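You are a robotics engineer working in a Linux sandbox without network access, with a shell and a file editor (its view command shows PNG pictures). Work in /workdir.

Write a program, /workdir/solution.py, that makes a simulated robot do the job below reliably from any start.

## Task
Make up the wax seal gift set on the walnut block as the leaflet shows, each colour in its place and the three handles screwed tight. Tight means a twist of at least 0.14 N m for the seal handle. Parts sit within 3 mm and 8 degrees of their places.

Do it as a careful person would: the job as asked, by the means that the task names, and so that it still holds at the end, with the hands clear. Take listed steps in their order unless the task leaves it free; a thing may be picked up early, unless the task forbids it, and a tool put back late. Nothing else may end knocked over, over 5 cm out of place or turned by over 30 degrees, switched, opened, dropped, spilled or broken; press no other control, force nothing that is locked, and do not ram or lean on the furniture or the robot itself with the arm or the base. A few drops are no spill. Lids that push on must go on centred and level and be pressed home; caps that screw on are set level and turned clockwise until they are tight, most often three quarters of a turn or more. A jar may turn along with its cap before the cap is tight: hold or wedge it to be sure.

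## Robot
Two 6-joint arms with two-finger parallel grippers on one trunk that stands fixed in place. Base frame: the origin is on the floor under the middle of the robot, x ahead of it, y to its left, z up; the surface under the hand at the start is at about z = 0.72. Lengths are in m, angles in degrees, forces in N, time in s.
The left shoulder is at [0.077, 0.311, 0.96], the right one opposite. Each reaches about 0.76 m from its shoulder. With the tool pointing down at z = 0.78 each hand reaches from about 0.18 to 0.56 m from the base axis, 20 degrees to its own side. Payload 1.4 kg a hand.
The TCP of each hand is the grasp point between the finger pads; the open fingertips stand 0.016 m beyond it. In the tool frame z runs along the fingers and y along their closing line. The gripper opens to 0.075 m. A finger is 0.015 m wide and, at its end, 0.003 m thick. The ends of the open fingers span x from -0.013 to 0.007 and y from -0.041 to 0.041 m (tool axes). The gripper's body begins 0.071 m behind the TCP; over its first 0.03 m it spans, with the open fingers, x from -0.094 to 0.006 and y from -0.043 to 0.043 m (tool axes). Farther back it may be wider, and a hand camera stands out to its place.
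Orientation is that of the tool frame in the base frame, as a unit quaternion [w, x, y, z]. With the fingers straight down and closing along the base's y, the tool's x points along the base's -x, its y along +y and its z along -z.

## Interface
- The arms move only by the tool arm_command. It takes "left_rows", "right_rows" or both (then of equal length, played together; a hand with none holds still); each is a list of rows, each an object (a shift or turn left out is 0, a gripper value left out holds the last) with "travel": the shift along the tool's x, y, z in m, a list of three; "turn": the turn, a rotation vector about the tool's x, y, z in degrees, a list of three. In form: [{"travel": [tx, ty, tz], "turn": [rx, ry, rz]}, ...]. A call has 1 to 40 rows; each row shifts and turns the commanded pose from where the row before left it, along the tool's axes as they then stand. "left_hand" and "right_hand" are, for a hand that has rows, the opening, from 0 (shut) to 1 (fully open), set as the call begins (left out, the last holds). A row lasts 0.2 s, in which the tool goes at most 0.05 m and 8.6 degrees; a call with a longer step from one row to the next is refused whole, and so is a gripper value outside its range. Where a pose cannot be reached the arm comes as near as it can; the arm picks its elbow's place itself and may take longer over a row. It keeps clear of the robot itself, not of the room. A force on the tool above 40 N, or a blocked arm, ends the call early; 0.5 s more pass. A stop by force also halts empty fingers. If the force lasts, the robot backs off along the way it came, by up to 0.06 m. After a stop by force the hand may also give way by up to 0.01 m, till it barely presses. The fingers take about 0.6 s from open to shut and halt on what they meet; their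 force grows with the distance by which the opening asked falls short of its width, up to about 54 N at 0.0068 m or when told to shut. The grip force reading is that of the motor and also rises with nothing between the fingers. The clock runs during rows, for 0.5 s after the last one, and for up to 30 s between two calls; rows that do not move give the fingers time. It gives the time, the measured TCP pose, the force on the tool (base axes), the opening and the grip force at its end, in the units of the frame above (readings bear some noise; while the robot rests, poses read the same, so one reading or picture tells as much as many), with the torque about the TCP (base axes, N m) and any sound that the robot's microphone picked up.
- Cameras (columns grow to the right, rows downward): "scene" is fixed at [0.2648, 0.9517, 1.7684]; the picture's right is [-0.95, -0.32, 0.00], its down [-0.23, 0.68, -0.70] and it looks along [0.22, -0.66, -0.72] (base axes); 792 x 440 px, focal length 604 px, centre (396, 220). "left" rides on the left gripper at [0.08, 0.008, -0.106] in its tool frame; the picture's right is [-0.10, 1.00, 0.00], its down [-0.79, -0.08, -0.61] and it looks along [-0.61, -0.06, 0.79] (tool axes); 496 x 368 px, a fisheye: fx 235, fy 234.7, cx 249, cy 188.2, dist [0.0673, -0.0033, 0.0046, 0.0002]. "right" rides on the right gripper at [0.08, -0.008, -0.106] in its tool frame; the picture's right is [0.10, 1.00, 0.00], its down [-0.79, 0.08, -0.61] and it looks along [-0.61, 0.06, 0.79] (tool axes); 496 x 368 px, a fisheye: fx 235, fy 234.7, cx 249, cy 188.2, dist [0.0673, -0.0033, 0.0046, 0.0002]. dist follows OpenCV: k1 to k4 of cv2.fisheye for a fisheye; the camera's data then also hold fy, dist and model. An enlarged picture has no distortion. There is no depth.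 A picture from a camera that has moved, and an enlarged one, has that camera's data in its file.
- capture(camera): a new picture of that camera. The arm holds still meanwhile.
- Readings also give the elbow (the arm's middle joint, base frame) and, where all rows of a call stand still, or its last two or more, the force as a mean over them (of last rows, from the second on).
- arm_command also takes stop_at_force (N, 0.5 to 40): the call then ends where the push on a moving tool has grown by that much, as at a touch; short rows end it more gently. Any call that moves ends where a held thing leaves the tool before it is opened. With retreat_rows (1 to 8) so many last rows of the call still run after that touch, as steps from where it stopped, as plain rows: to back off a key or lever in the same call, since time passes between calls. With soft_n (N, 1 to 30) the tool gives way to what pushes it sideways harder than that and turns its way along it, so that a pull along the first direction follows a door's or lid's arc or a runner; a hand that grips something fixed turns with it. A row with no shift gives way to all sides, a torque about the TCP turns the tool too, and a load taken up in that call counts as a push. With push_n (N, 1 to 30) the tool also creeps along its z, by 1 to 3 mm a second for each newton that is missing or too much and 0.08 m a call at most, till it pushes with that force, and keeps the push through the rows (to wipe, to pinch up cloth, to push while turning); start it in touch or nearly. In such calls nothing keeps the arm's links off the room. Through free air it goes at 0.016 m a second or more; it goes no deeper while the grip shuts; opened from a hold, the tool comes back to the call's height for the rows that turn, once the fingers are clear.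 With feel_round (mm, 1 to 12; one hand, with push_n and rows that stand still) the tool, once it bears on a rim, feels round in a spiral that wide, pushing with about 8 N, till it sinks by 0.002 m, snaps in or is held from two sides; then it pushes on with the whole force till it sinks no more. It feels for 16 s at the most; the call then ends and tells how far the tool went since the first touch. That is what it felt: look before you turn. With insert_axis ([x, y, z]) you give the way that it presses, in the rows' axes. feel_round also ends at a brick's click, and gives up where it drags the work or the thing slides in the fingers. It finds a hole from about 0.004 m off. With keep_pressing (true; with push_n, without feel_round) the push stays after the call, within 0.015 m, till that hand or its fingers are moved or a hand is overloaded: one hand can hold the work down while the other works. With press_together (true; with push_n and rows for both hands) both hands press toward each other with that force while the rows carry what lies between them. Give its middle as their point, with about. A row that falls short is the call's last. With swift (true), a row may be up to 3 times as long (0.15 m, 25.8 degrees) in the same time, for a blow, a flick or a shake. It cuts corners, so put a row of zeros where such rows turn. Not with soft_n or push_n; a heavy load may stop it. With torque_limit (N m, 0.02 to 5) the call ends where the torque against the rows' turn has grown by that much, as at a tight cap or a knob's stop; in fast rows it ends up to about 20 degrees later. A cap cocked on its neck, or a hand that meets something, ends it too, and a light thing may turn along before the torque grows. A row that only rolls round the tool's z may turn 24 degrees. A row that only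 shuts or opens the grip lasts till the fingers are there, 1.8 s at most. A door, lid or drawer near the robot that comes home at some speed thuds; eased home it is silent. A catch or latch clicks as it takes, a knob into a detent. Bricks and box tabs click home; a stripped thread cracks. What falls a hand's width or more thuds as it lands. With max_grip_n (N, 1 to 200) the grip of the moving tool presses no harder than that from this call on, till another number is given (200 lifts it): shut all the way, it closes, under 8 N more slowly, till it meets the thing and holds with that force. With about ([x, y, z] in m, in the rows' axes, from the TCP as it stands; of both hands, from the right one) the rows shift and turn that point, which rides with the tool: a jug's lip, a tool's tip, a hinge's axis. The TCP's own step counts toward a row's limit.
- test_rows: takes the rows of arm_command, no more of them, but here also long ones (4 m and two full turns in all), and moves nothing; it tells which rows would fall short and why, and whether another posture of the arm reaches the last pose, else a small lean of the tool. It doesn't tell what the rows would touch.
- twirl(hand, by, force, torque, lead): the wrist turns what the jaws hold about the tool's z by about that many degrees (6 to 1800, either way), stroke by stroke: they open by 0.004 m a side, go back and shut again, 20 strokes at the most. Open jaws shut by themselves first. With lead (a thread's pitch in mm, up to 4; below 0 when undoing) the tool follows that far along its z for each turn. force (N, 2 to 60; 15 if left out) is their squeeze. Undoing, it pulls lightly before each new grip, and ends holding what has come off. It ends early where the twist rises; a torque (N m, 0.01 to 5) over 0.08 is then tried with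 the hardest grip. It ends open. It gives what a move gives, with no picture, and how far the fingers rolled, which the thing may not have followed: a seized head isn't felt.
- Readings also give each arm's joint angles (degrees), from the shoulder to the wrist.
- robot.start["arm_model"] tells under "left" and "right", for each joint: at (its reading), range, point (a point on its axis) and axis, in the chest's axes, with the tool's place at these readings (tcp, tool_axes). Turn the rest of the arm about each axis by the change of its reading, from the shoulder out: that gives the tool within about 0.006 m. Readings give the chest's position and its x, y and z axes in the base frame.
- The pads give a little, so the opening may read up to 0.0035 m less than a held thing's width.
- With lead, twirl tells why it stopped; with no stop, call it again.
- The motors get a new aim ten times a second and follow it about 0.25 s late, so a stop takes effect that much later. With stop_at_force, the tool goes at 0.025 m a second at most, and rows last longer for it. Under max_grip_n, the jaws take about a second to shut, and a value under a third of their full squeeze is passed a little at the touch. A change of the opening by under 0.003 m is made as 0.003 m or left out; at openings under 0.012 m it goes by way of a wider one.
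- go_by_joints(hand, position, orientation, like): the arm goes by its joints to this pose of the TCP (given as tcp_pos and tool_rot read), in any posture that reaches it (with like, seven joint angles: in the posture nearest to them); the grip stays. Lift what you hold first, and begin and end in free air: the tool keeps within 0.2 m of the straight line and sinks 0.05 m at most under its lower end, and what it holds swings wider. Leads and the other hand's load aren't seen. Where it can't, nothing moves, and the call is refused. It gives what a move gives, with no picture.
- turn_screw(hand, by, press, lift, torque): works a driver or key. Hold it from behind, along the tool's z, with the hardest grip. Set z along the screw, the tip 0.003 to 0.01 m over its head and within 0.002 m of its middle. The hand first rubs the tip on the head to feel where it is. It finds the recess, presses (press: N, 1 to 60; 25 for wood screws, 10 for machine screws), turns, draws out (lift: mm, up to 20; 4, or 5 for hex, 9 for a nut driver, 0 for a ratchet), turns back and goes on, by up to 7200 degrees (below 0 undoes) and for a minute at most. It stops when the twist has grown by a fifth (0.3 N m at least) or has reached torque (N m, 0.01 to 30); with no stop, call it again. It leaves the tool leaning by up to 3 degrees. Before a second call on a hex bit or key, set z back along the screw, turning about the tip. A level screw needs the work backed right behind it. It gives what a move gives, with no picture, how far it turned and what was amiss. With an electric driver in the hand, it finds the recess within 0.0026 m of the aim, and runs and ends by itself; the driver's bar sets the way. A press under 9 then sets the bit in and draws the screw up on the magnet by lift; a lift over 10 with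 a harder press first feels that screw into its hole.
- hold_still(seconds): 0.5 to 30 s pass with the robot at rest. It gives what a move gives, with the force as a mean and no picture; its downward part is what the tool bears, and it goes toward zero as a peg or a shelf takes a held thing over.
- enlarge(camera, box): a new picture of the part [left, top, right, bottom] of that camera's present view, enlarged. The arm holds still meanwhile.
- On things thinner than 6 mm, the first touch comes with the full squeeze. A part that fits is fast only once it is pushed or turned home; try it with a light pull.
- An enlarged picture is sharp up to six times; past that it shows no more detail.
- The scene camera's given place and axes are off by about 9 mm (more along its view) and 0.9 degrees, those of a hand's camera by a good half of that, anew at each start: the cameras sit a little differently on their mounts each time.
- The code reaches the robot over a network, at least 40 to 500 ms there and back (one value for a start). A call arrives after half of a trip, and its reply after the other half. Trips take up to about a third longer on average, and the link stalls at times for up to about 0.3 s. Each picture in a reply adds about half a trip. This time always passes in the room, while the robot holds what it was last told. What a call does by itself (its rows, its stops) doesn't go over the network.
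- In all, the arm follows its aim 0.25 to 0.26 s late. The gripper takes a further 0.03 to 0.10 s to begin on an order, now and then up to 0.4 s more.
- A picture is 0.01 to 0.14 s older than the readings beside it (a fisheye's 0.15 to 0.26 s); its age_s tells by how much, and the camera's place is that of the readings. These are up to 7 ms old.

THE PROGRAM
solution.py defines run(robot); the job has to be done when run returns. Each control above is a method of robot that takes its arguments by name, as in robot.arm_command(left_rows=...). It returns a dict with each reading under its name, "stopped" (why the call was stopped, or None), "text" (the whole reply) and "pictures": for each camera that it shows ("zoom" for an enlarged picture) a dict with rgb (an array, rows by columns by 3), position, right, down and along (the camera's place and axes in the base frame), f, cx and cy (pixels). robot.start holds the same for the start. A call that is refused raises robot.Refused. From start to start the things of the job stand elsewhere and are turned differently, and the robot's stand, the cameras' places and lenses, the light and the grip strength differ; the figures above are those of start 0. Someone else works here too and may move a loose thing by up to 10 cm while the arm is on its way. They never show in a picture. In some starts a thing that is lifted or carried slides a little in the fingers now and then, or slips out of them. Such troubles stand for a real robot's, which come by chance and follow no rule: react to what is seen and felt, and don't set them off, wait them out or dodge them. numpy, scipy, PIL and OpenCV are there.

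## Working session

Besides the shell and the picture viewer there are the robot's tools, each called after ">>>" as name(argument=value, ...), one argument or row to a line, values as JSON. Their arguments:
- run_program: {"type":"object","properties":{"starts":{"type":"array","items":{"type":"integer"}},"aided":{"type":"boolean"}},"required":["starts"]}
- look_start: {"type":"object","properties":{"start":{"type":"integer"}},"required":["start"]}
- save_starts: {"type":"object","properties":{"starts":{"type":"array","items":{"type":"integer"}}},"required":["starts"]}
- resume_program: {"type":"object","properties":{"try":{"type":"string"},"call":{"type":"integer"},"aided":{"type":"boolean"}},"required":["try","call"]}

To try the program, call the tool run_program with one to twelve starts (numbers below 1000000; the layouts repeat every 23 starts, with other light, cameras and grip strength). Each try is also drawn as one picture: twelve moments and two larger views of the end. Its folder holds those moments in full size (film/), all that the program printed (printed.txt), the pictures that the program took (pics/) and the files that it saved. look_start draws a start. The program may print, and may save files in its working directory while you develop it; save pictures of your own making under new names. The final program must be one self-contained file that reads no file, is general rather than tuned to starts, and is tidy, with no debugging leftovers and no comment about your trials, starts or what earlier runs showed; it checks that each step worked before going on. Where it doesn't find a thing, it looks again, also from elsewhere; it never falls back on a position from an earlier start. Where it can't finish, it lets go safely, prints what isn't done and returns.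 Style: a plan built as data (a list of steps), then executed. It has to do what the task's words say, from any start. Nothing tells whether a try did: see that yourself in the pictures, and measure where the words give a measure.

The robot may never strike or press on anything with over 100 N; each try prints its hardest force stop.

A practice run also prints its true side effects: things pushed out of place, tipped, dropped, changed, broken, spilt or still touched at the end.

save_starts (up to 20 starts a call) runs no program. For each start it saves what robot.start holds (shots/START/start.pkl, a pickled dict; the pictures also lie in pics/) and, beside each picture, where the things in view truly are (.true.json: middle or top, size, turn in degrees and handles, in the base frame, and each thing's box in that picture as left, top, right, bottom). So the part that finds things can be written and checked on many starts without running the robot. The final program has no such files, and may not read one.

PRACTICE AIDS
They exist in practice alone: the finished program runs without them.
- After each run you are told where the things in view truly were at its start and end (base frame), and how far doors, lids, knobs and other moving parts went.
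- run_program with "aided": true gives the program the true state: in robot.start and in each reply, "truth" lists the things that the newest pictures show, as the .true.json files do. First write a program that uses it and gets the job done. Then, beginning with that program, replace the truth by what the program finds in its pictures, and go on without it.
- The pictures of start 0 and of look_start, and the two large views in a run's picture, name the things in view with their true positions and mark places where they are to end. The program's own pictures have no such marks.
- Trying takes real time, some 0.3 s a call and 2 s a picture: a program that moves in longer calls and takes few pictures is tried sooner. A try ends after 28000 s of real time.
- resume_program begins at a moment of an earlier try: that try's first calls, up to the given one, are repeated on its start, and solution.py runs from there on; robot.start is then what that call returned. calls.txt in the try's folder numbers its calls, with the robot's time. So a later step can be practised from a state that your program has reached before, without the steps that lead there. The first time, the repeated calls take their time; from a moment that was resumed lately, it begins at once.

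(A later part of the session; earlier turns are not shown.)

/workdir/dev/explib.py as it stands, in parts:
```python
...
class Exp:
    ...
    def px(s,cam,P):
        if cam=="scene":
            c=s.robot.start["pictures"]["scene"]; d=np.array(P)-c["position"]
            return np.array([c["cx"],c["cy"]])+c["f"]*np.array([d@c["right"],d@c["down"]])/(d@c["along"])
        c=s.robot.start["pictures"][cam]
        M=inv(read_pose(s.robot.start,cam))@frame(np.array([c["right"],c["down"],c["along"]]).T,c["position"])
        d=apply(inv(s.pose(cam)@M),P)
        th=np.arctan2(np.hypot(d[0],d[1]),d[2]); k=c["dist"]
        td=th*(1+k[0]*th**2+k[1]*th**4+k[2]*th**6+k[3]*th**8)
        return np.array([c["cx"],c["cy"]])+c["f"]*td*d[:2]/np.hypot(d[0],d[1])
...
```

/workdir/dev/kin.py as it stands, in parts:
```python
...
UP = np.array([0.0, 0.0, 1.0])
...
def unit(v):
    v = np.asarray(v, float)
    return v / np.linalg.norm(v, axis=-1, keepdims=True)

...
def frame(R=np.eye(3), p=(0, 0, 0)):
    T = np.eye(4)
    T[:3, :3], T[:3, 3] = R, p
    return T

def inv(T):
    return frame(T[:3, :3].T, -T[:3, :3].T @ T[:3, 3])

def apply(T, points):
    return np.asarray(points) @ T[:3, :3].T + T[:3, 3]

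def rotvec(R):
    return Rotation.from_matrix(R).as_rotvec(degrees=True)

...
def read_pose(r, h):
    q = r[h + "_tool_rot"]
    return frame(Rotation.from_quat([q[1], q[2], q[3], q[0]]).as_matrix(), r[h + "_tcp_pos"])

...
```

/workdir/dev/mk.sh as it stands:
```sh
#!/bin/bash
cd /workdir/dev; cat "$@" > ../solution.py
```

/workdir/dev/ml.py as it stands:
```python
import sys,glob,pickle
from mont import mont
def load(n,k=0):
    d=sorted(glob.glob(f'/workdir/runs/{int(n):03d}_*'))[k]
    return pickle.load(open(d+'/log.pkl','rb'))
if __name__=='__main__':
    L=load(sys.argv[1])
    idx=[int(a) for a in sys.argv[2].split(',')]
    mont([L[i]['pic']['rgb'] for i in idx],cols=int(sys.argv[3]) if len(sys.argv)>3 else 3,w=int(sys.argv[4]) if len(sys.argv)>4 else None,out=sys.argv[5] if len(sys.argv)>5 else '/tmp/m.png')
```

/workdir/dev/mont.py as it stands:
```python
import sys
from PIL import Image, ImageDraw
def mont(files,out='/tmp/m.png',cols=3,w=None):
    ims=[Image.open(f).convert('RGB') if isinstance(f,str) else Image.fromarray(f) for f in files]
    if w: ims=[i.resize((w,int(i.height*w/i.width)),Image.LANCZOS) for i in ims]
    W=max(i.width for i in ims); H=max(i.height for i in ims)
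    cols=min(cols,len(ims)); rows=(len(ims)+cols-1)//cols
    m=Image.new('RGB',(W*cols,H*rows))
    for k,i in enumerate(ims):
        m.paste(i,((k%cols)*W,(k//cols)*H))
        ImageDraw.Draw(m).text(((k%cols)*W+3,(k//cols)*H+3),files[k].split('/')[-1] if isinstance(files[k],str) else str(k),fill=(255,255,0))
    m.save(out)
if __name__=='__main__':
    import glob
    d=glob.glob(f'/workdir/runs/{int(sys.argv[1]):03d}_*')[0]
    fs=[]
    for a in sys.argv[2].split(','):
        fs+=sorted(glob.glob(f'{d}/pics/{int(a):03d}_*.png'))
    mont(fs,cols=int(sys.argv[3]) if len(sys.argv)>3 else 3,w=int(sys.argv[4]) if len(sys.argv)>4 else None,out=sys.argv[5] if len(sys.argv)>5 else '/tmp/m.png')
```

View /tmp/m.png

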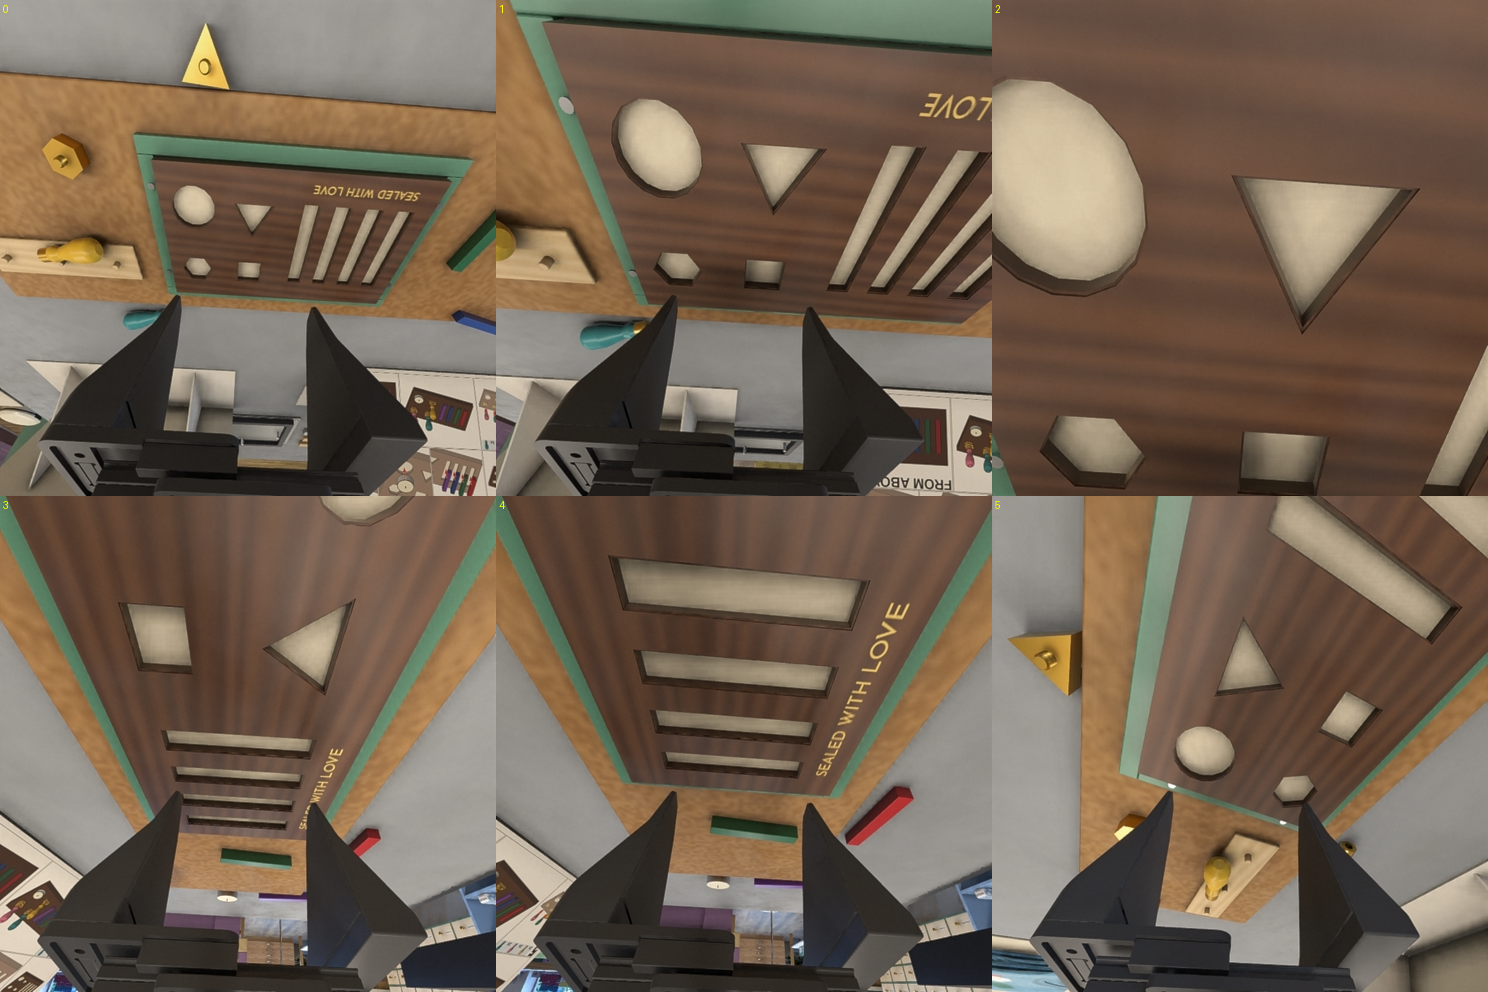

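View /tmp/m2.png

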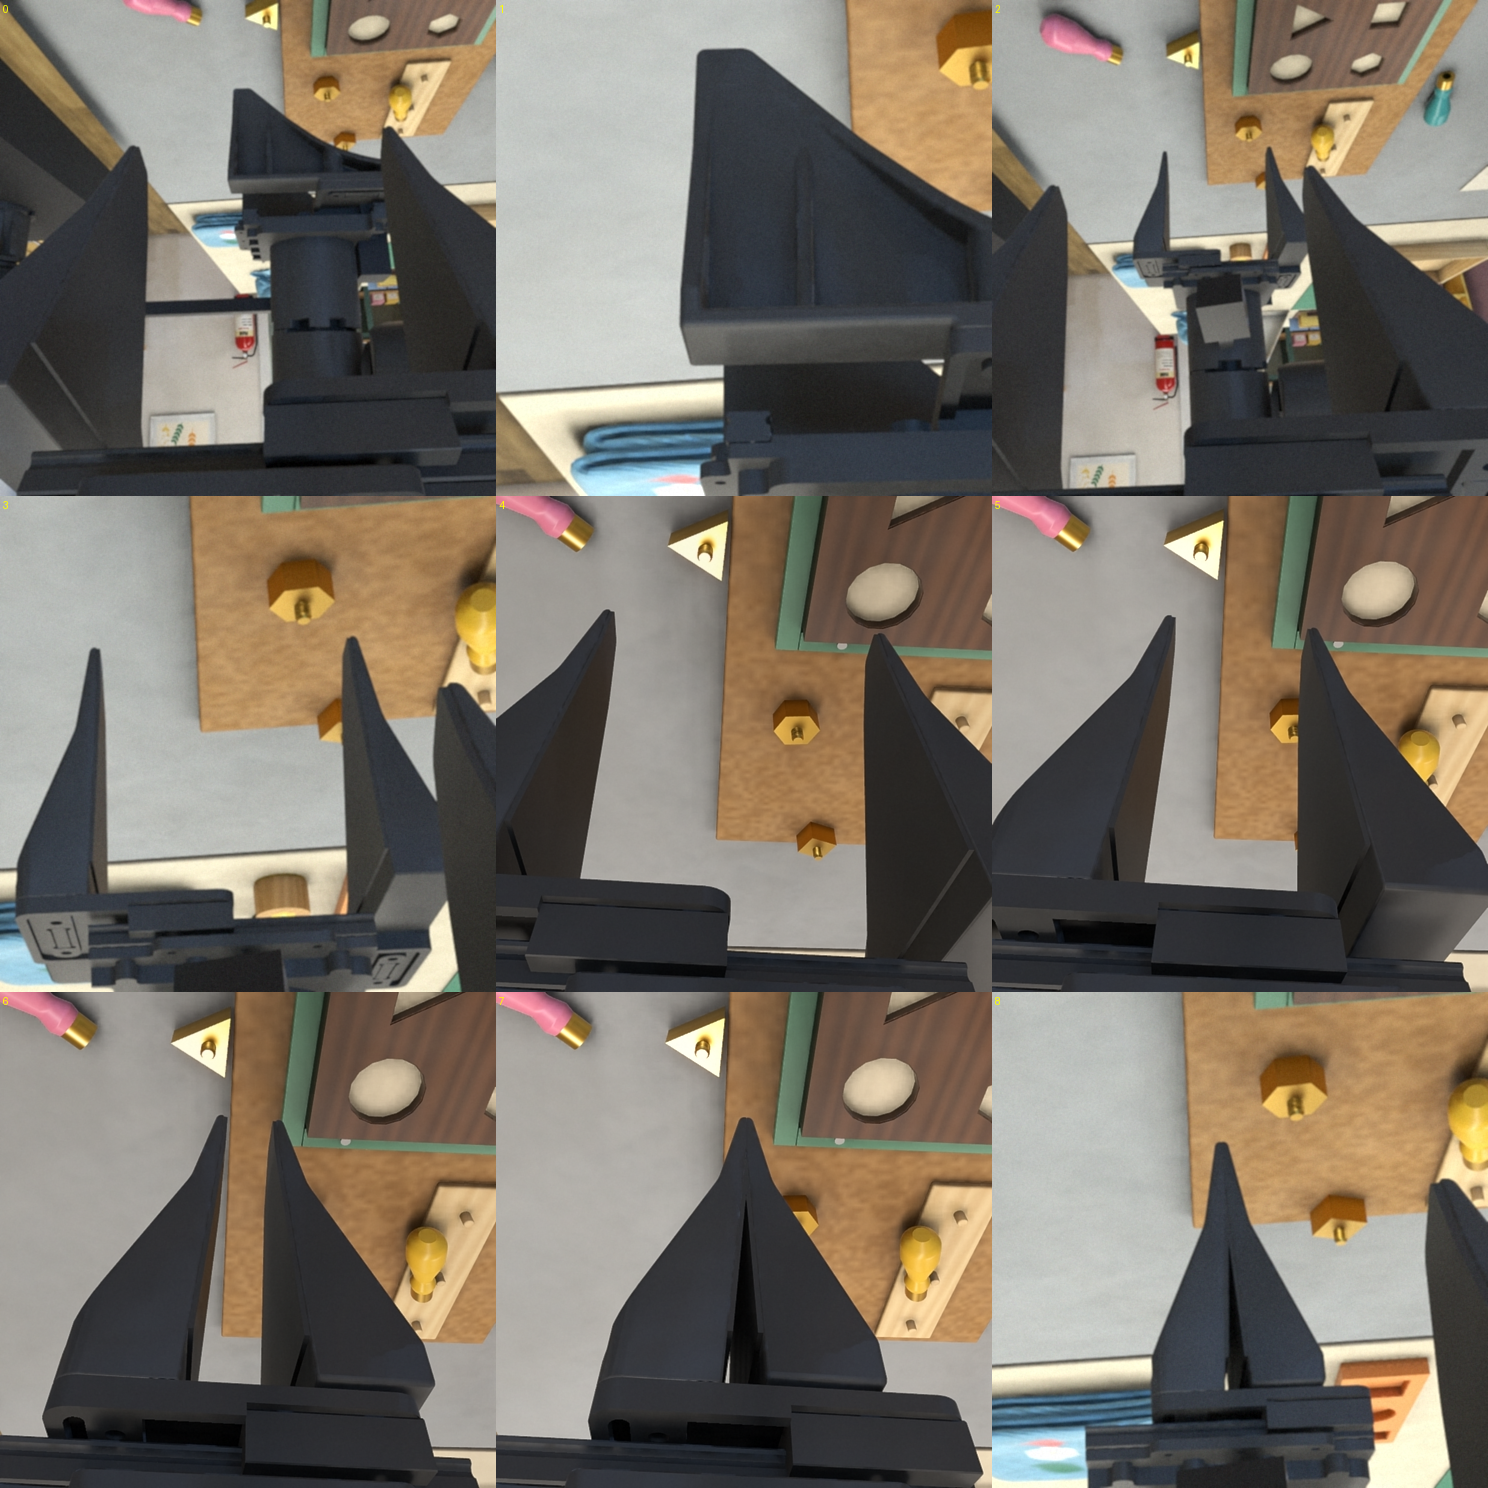

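```bash
cd /workdir/dev; cat > c1.py <<'EOF'
from kin import *
from ml import load
L=load(6)
p=L[0]['pic']; im=p['rgb']
K=np.array([[p['f'],0,p['cx']],[0,p['f'],p['cy']],[0,0,1]])
obj=np.array([[-.075,-.13,0],[-.075,.13,0],[.075,.13,0],[.075,-.13,0]])
img=np.array([[153,158],[451,181],[379,301],[177,289.]])
ok,rv,tv=cv2.solvePnP(obj,img,K,None,flags=cv2.SOLVEPNP_IPPE)
T=inv(frame(cv2.Rodrigues(rv)[0],tv.ravel())); print(T[:3,3]+[0.515,-0.075,0.748],p['position'])
print(rotvec(T[:3,:3]@np.array([p['right'],p['down'],p['along']])))
ys,xs=np.meshgrid(np.arange(-160,160,0.25),np.arange(-100,100,0.25))
P=apply(inv(T),np.stack([xs/1000,ys/1000,0*xs],-1))
uv=(P[...,:2]/P[...,2:]*p['f']+[p['cx'],p['cy']]).astype(np.float32)
o=cv2.remap(im,uv[...,0],uv[...,1],cv2.INTER_CUBIC)
for x in range(-100,100,20): cv2.line(o,(0,(x+100)*4),(1280,(x+100)*4),(0,255,255),1); cv2.putText(o,str(x),(0,(x+100)*4),0,.5,(255,255,255))
for y in range(-160,160,20): cv2.line(o,((y+160)*4,0),((y+160)*4,800),(0,255,255),1); cv2.putText(o,str(y),((y+160)*4,12),0,.5,(255,255,255))
cv2.imwrite('/tmp/m.png',o[...,::-1])
EOF
python3 c1.py; python3 ml.py 6 12,13,14,15,16,17,18,19,20 3 496 /tmp/m2.png
```

```text
[ 0.35732614 -0.11577363  0.98802955] [ 0.3725 -0.1288  0.9916]
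[-2.10924397 -2.49993344 -3.11173101]
```

View /tmp/m.png

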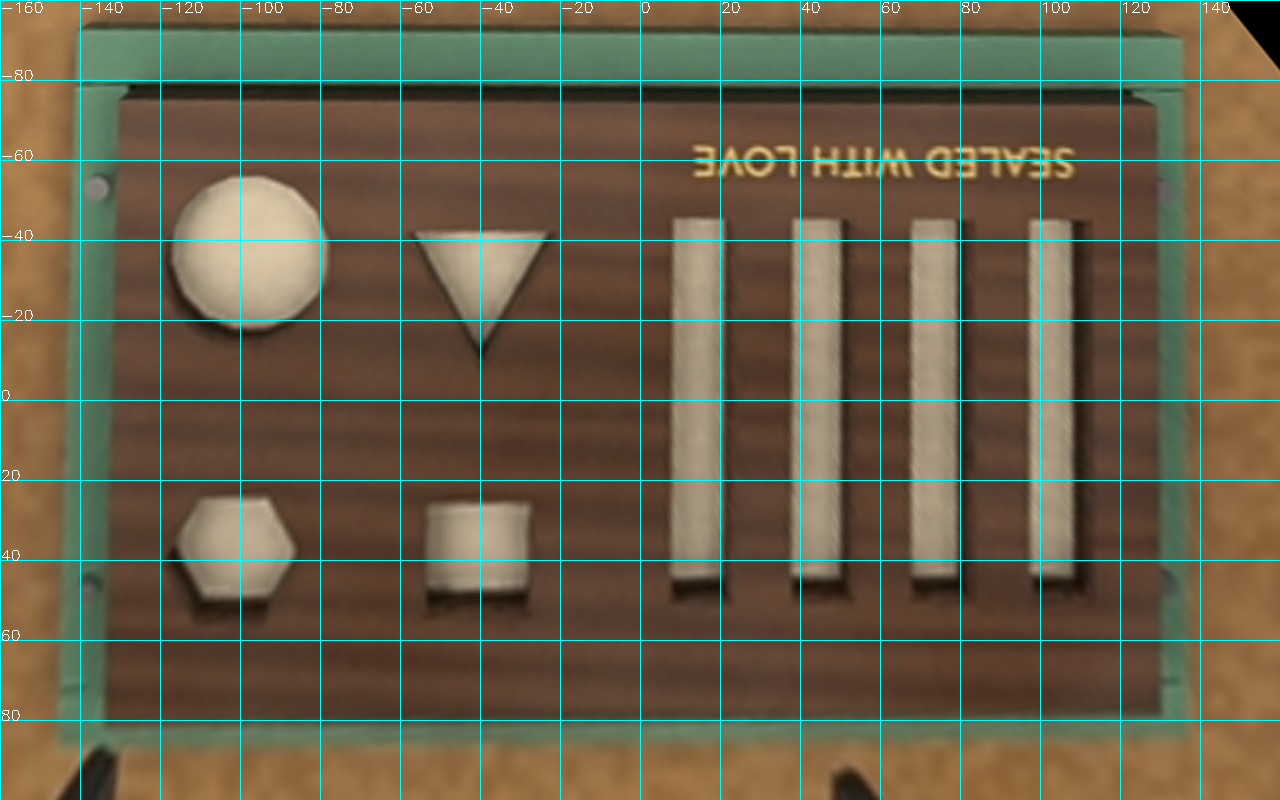

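View /tmp/m2.png

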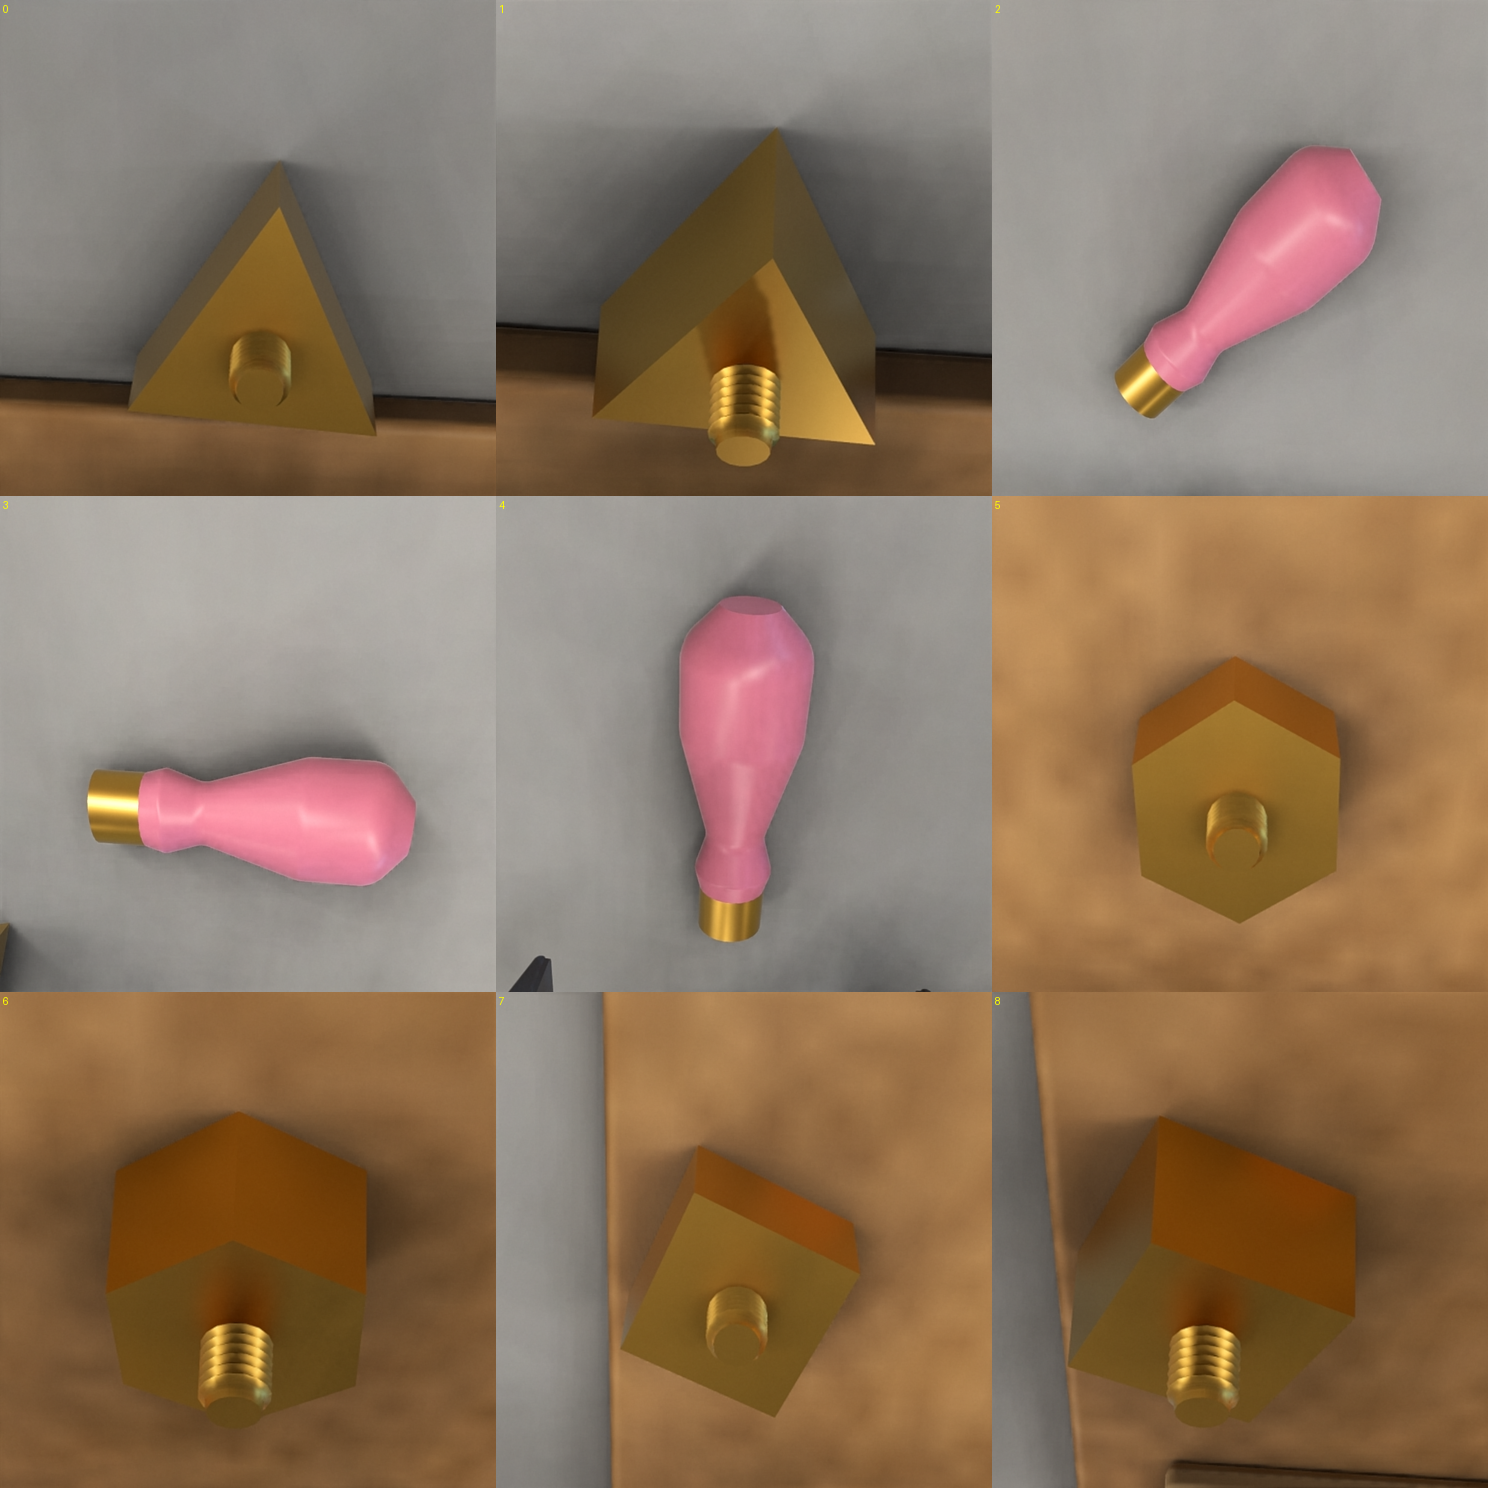

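```bash
cd /workdir/dev; cat > vis.py <<'EOF'

class View:
    def __init__(self, picture):
        self.rgb = picture["rgb"]
        self.f, self.centre = picture["f"], np.array([picture["cx"], picture["cy"]]) - 0.5
        self.read = frame(np.array([picture[k] for k in ("right", "down", "along")]).T, picture["position"])
        log = np.log(cv2.GaussianBlur(self.rgb.astype(np.float32), (0, 0), 0.7) + 10)
        r, g, b = log[..., 0], log[..., 1], log[..., 2]
        self.tone = np.dstack([0.3 * r + 0.5 * g + 0.2 * b, 2 * (r - g), 1.5 * (g - b)])

    def pixels(self, points):
        return points[..., :2] / np.maximum(points[..., 2:], 1e-3) * self.f + self.centre

    def rays(self, pixels):
        d = (np.asarray(pixels, float) - self.centre) / self.f
        return np.concatenate([d, np.ones_like(d[..., :1])], -1)

    def shows(self, pixels, border=2):
        return ((pixels > border) & (pixels < np.array(self.rgb.shape[1::-1]) - 1 - border)).all(-1)

def sample(image, pixels):
    p = pixels.astype(np.float32).reshape(len(pixels), -1, 2)
    return cv2.remap(image, p, None, cv2.INTER_LINEAR, borderMode=cv2.BORDER_REPLICATE).reshape(pixels.shape[:-1] + image.shape[2:])

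def polygon(n, inner, phase=0.0):
    a = np.radians(phase + (np.arange(n) + 0.5) * 360 / n)
    return inner / np.cos(np.pi / n) * np.stack([np.cos(a), np.sin(a)], 1)

def rectangle(x, y):
    return np.array([[x, y], [-x, y], [-x, -y], [x, -y]]) / 2

def at_height(outline, z):
    return np.c_[outline, np.full(len(outline), z)]
EOF
cat > c2.py <<'EOF'
exec(open('kin.py').read()); exec(open('vis.py').read())
from ml import load
from scipy.optimize import least_squares
np.set_printoptions(precision=3,suppress=True,linewidth=200)
names='s0 s1 s2 s3 sx sl sw rx ry rr tx ty tr hx hy hr qx qy qr depth cd cw bx by'.split()
x0=np.array([15,45,75,105,0,91.6,14.6,-36,-98,19.5,-33,-40,10.8,36,-98,14.2,36,-40,12.8,6,1,1,75,130.])
def rings(x):
    g=dict(zip(names,x/1000)); out=[]
    def three(f,c): out.append([at_height(f(e)+c,z) for e,z in ((0,-g['depth']),(0,-g['cd']),(g['cw'],0))])
    for k in range(4): three(lambda e:rectangle(g['sl']+2*e,g['sw']+2*e),[g['sx'],g['s%d'%k]])
    three(lambda e:polygon(NR,g['rr']+e,PH),[g['rx'],g['ry']])
    three(lambda e:polygon(3,g['tr']+e,180),[g['tx'],g['ty']])
    three(lambda e:polygon(6,g['hr']+e),[g['hx'],g['hy']])
    three(lambda e:polygon(4,g['qr']+e),[g['qx'],g['qy']])
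    return out,at_height(rectangle(2*g['bx'],2*g['by']),0)
NR,PH=16,0
def segs(x):
    R,o=rings(x); A=[];B=[];ID=[]
    for i,p in enumerate(R):
        for j,r in enumerate(p):
            A.append(r);B.append(np.roll(r,-1,0));ID+=[(i,j)]*len(r)
    A.append(o);B.append(np.roll(o,-1,0));ID+=[(-1,0)]*4
    return np.concatenate(A),np.concatenate(B),np.array(ID),R
def match(v,T,x,rng,fine=False):
    A,B,ID,R=segs(x); eye=inv(T)[:3,3]
    n=np.maximum(1,(np.linalg.norm(B-A,axis=1)/0.002).astype(int)); si=np.repeat(np.arange(len(A)),n)
    t=np.concatenate([(np.arange(k)+.5)/k for k in n]); P=A[si]+(B-A)[si]*t[:,None]
    ok=np.ones(len(P),bool); far=np.zeros(len(P),bool)
    for i,p in enumerate(R):
        m=ID[si,0]==i
        for j,r in enumerate(p):
            Q=eye+(P-eye)*((r[0,2]-eye[2])/(P[:,2]-eye[2]))[:,None]
            e=unit(np.roll(r,-1,0)-r); d=((Q[:,None]-r)*np.cross(UP,e)).sum(-1).min(1)
            ok&=~(m&(ID[si,1]!=j)&(d<0))
            if j==0: far|=m&(ID[si,1]==2)&(d<-0.003)
    if fine: ok|=far
    C=apply(T,P); uv=v.pixels(C); tg=unit(v.pixels(apply(T,P+1e-4*unit(B-A)[si]))-uv); nr=np.stack([-tg[:,1],tg[:,0]],1)
    ok&=v.shows(uv,4)&(C[:,2]>0.02)
    si,uv,tg,nr,far=si[ok],uv[ok],tg[ok],nr[ok],far[ok]
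    s=np.arange(-rng,rng+.1,.5)
    G=uv[:,None,None]+s[None,:,None,None]*nr[:,None,None]+np.array([-2,0,2])[None,None,:,None]*tg[:,None,None]
    pr=sample(v.tone,G).mean(2); d=pr[:,2:]-pr[:,:-2]; s=s[1:-1]
    sc=np.where((ID[si,0]>=0)[:,None],-d[...,0],-d[...,1])
    sc=np.where(far[:,None],d[...,0]*3,sc)
    k=np.clip((sc*np.exp(-.5*(s/rng)**2)).argmax(1),1,len(s)-2); i=np.arange(len(k))
    a,b,c=sc[i,k-1],sc[i,k],sc[i,k+1]; off=s[k]+.5*np.clip(.5*(a-c)/np.minimum(a-2*b+c,-1e-6),-1,1)
    good=(b>0.05)&(pr[...,0].min(1)>3.4)|(far&(b>0.05))
    return si[good],(uv+off[:,None]*nr)[good]
def res(v,T,A,B,m):
    n=np.cross(apply(T,A[m[0]]),apply(T,B[m[0]])); n/=np.linalg.norm(n[:,:2],axis=1)[:,None]
    return (n*v.rays(m[1])).sum(1)*v.f
def nudge(T,d): return frame(Rotation.from_rotvec(d[:3]*1e-2).as_matrix(),d[3:]*1e-3)@T
L=load(6); views=[];Ts=[]
Bw=frame(p=[0.515,-0.075,0.748])
for i in range(12):
    l=L[i]; v=View(l['pic']); tcp=read_pose(l['r'],'right')
    # search the rotation about the TCP
    best=None; A,B,ID,R=segs(x0)
    pale=cv2.GaussianBlur(((v.tone[...,0]>4.8)&(v.tone[...,1]<.4)&(v.tone[...,1]>0)&(v.tone[...,2]>.12)&(v.tone[...,2]<.6)).astype(np.float32),(0,0),3)
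    dark=cv2.GaussianBlur(((v.tone[...,0]<4.75)&(v.tone[...,1]>.3)&(v.tone[...,2]<.6)).astype(np.float32),(0,0),3)
    Pi=np.concatenate([p[0].mean(0)+(p[0]-p[0].mean(0))*k for p in R for k in (.3,.7)]); Po=np.concatenate([p[2]+unit(p[2]-p[2].mean(0))*k for p in R for k in (.004,.008)])
    rg=np.random.default_rng(0); mu=np.r_[-2,-2.5,-3,0,0,0.]; sd=np.r_[2,2,2,5,5,5.]
    def TT(d): return inv(frame(p=tcp[:3,3]+d[3:]/1000)@frame(Rotation.from_rotvec(d[:3],degrees=True).as_matrix())@frame(p=-tcp[:3,3])@v.read)@Bw
    for it in range(6):
        D=mu+sd*rg.normal(size=(500,6)); sc=[]
        for d in D:
            T=TT(d); a=v.pixels(apply(T,Pi)); b=v.pixels(apply(T,Po))
            sc.append(((sample(pale,a[:,None])[:,0]-.5)*v.shows(a)).sum()+((sample(dark,b[:,None])[:,0]-.5)*v.shows(b)).sum())
        top=D[np.argsort(sc)[-40:]]; mu,sd=top.mean(0),top.std(0)*1.2
    T=TT(mu)
    for rng in (12,8,5,3):
        m=match(v,T,x0,rng); T=nudge(T,least_squares(lambda d:res(v,nudge(T,d),A,B,m),np.zeros(6),loss='cauchy',f_scale=rng/3).x)
    views.append(v);Ts.append(T)
x=x0.copy()
for rng in (6,4,3,2.5,2):
    M=[match(v,T,x,rng,rng<4) for v,T in zip(views,Ts)]
    def F(z):
        A,B,_,_=segs(z[:len(x)]); return np.concatenate([res(v,nudge(T,z[len(x)+6*i:len(x)+6*i+6]),A,B,m) for i,(v,T,m) in enumerate(zip(views,Ts,M))]+[(z[[1,2]]-[45,75])*0,[(z[3]-z[0]-90)*100,(z[3]+z[0]-120)*100,z[4]*100]])
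    r=least_squares(F,np.r_[x,np.zeros(6*len(Ts))],loss='cauchy',f_scale=.5,max_nfev=30)
    x=r.x[:len(x)]; Ts=[nudge(T,r.x[len(x)+6*i:len(x)+6*i+6]) for i,T in enumerate(Ts)]
    print(rng,np.median(abs(r.fun)),len(r.fun),{k:round(float(a),2) for k,a in zip(names,x)})
out=[]
for i,(v,T,m) in enumerate(zip(views,Ts,M)):
    tcp=read_pose(L[i]['r'],'right'); E=Bw@inv(T)@inv(v.read)
    print(i,L[i]['r']['right_joint angles'],'rot',rotvec(E[:3,:3]),'tool axes',rotvec(tcp[:3,:3].T@E[:3,:3]@tcp[:3,:3]),'tcp shift',(apply(E,tcp[:3,3])-tcp[:3,3])*1000)
    im=cv2.resize(v.rgb,None,fx=1.5,fy=1.5,interpolation=cv2.INTER_CUBIC); A,B,_,_=segs(x); rr=res(v,T,A,B,m)
    for p,e in zip(m[1],rr): cv2.circle(im,tuple(((p+.5)*1.5-.5).round().astype(int)),1,(0,255,0) if abs(e)<.5 else (255,0,0),-1)
    out.append(im)
from mont import mont
mont([out[i] for i in (1,2,5,9)],cols=2)
EOF
time python3 c2.py
```

```text
6 0.15442267468987908 6556 {'s0': 14.99, 's1': 44.99, 's2': 74.95, 's3': 104.99, 'sx': 0.0, 'sl': 91.94, 'sw': 14.43, 'rx': -35.92, 'ry': -97.92, 'rr': 19.88, 'tx': -31.95, 'ty': -40.01, 'tr': 10.59, 'hx': 35.98, 'hy': -99.81, 'hr': 14.09, 'qx': 35.99, 'qy': -39.98, 'qr': 12.61, 'depth': 6.34, 'cd': 0.55, 'cw': 0.37, 'bx': 75.05, 'by': 129.99}
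4 0.13863330479662966 6476 {'s0': 15.0, 's1': 45.04, 's2': 74.98, 's3': 105.0, 'sx': 0.0, 'sl': 91.93, 'sw': 14.38, 'rx': -35.94, 'ry': -97.96, 'rr': 19.87, 'tx': -31.97, 'ty': -40.0, 'tr': 10.57, 'hx': 35.99, 'hy': -99.89, 'hr': 14.05, 'qx': 36.04, 'qy': -39.98, 'qr': 12.6, 'depth': 6.34, 'cd': 0.76, 'cw': 0.45, 'bx': 75.08, 'by': 130.01}
3 0.14957777610150175 8120 {'s0': 15.0, 's1': 45.02, 's2': 74.98, 's3': 105.0, 'sx': 0.17, 'sl': 91.85, 'sw': 14.37, 'rx': -35.79, 'ry': -97.91, 'rr': 19.86, 'tx': -31.83, 'ty': -40.0, 'tr': 10.56, 'hx': 36.14, 'hy': -99.87, 'hr': 14.01, 'qx': 36.15, 'qy': -39.98, 'qr': 12.59, 'depth': 6.6, 'cd': 1.04, 'cw': 0.72, 'bx': 74.9, 'by': 129.76}
2.5 0.14828373830490696 8233 {'s0': 15.0, 's1': 45.02, 's2': 74.99, 's3': 105.0, 'sx': 0.16, 'sl': 91.9, 'sw': 14.36, 'rx': -35.8, 'ry': -97.92, 'rr': 19.85, 'tx': -31.83, 'ty': -39.99, 'tr': 10.57, 'hx': 36.14, 'hy': -99.88, 'hr': 14.01, 'qx': 36.16, 'qy': -39.99, 'qr': 12.59, 'depth': 6.6, 'cd': 1.06, 'cw': 0.73, 'bx': 74.91, 'by': 129.77}
2 0.14412993210429065 8227 {'s0': 15.0, 's1': 45.02, 's2': 74.99, 's3': 105.0, 'sx': 0.16, 'sl': 91.9, 'sw': 14.36, 'rx': -35.8, 'ry': -97.92, 'rr': 19.86, 'tx': -31.82, 'ty': -39.99, 'tr': 10.57, 'hx': 36.13, 'hy': -99.88, 'hr': 14.01, 'qx': 36.16, 'qy': -39.99, 'qr': 12.58, 'depth': 6.6, 'cd': 1.06, 'cw': 0.73, 'bx': 74.91, 'by': 129.77}
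0 [22.9, 41.8, 0.0, 64.7, 64.1, 93.5, 22.5] rot [-0.741  0.27  -2.328] tool axes [1.133 0.258 2.166] tcp shift [-1.11  -0.297 -1.783]
1 [19.6, 58.7, 0.0, 57.1, 50.5, 95.3, 19.3] rot [-0.549 -0.822 -2.313] tool axes [ 1.114 -0.814  2.103] tcp shift [-5.801  0.733 -2.438]
2 [19.6, 58.7, 0.0, 57.1, 50.5, 95.3, 19.3] rot [-0.518 -0.668 -2.264] tool axes [ 1.072 -0.66   2.063] tcp shift [-5.729  0.774 -2.432]
3 [19.6, 58.7, 0.0, 57.1, 50.5, 95.3, 19.3] rot [-1.055 -1.367 -2.883] tool axes [ 1.745 -1.359  2.53 ] tcp shift [-3.724  0.827 -5.321]
4 [31.5, 64.7, 0.0, 46.0, 51.3, 100.2, 29.4] rot [-0.235  3.926 -2.108] tool axes [0.936 3.918 1.919] tcp shift [-2.312 -0.114 -6.937]
5 [31.5, 64.7, 0.0, 46.0, 51.3, 100.2, 29.4] rot [-0.511 -0.608 -2.269] tool axes [ 1.281 -0.614  1.94 ] tcp shift [-5.326  0.148 -4.223]
6 [27.6, 59.2, 0.0, 56.1, 54.8, 72.8, -60.3] rot [-1.419 -0.668 -2.385] tool axes [1.45  1.423 2.006] tcp shift [-1.051 -6.894 -3.842]
7 [27.6, 59.2, 0.0, 56.1, 54.8, 72.8, -60.3] rot [-1.422 -0.592 -2.24 ] tool axes [1.329 1.425 1.895] tcp shift [-1.19  -7.121 -3.821]
8 [34.4, 78.2, 0.0, 18.7, 71.7, 73.5, -54.4] rot [-1.3   -0.652 -2.31 ] tool axes [1.395 1.301 1.953] tcp shift [ 0.07  -7.111 -4.863]
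9 [34.4, 78.2, 0.0, 18.7, 71.7, 73.5, -54.4] rot [-1.343 -0.598 -2.264] tool axes [1.328 1.344 1.927] tcp shift [ 0.033 -7.043 -5.053]
10 [12.9, 50.2, 0.0, 72.8, 56.2, 95.4, 82.4] rot [-0.741 -0.735 -2.125] tool axes [-0.224 -0.954  2.155] tcp shift [-0.436  5.416 -1.281]
11 [12.9, 50.2, 0.0, 72.8, 56.2, 95.4, 82.4] rot [-0.62  -0.667 -2.102] tool axes [-0.205 -0.816  2.13 ] tcp shift [-0.201  5.262 -1.395]
real	0m49.764s
user	1m2.270s
sys	0m0.524s
```

View /tmp/m.png

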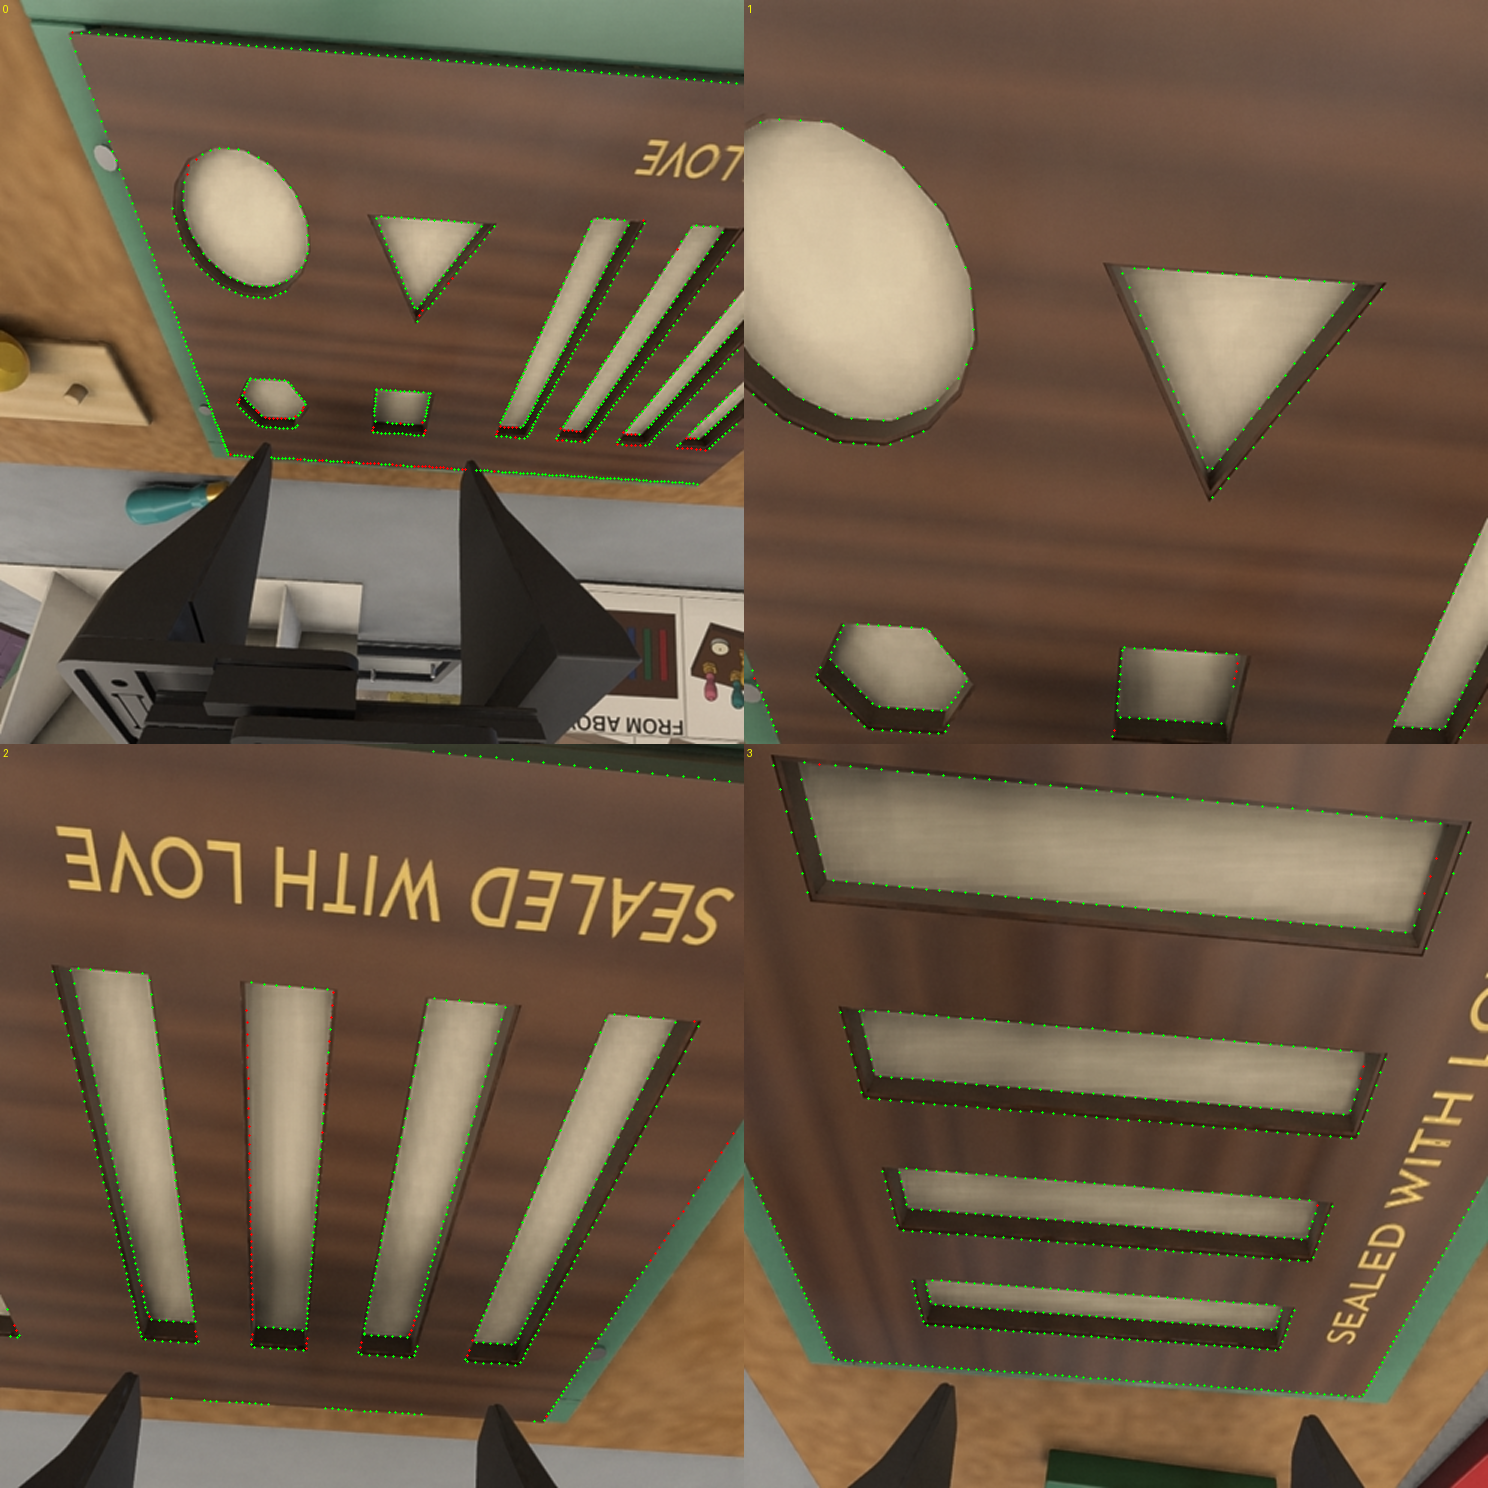

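```bash
cd /workdir/dev
cat > grid.py <<'EOF'
import cv2, numpy as np
def grid(im,box,k,step=20,gamma=0.6):
    x0,y0,x1,y1=box
    c=((im[y0:y1,x0:x1]/255.)**gamma*255).astype(np.uint8)
    c=cv2.resize(c,None,fx=k,fy=k,interpolation=cv2.INTER_CUBIC)
    for x in range(-(-x0//step)*step,x1,step):
        X=int((x-x0+.5)*k); c[::4,X]=(0,255,255); cv2.putText(c,str(x),(X+1,10),0,.35,(255,255,0))
    for y in range(-(-y0//step)*step,y1,step):
        Y=int((y-y0+.5)*k); c[Y,::4]=(0,255,255); cv2.putText(c,str(y),(0,Y-1),0,.35,(255,255,0))
    return c
EOF
python3 - <<'EOF'
from grid import *
from ml import *
L=load(6)
mont([grid(L[1]['pic']['rgb'],(20,280,450,496),3)],cols=1)
mont([grid(L[22]['pic']['rgb'],(150,20,496,400),2),grid(L[21]['pic']['rgb'],(200,70,420,300),3)],cols=2,out='/tmp/m2.png')
EOF
```

```text
(no output)
```

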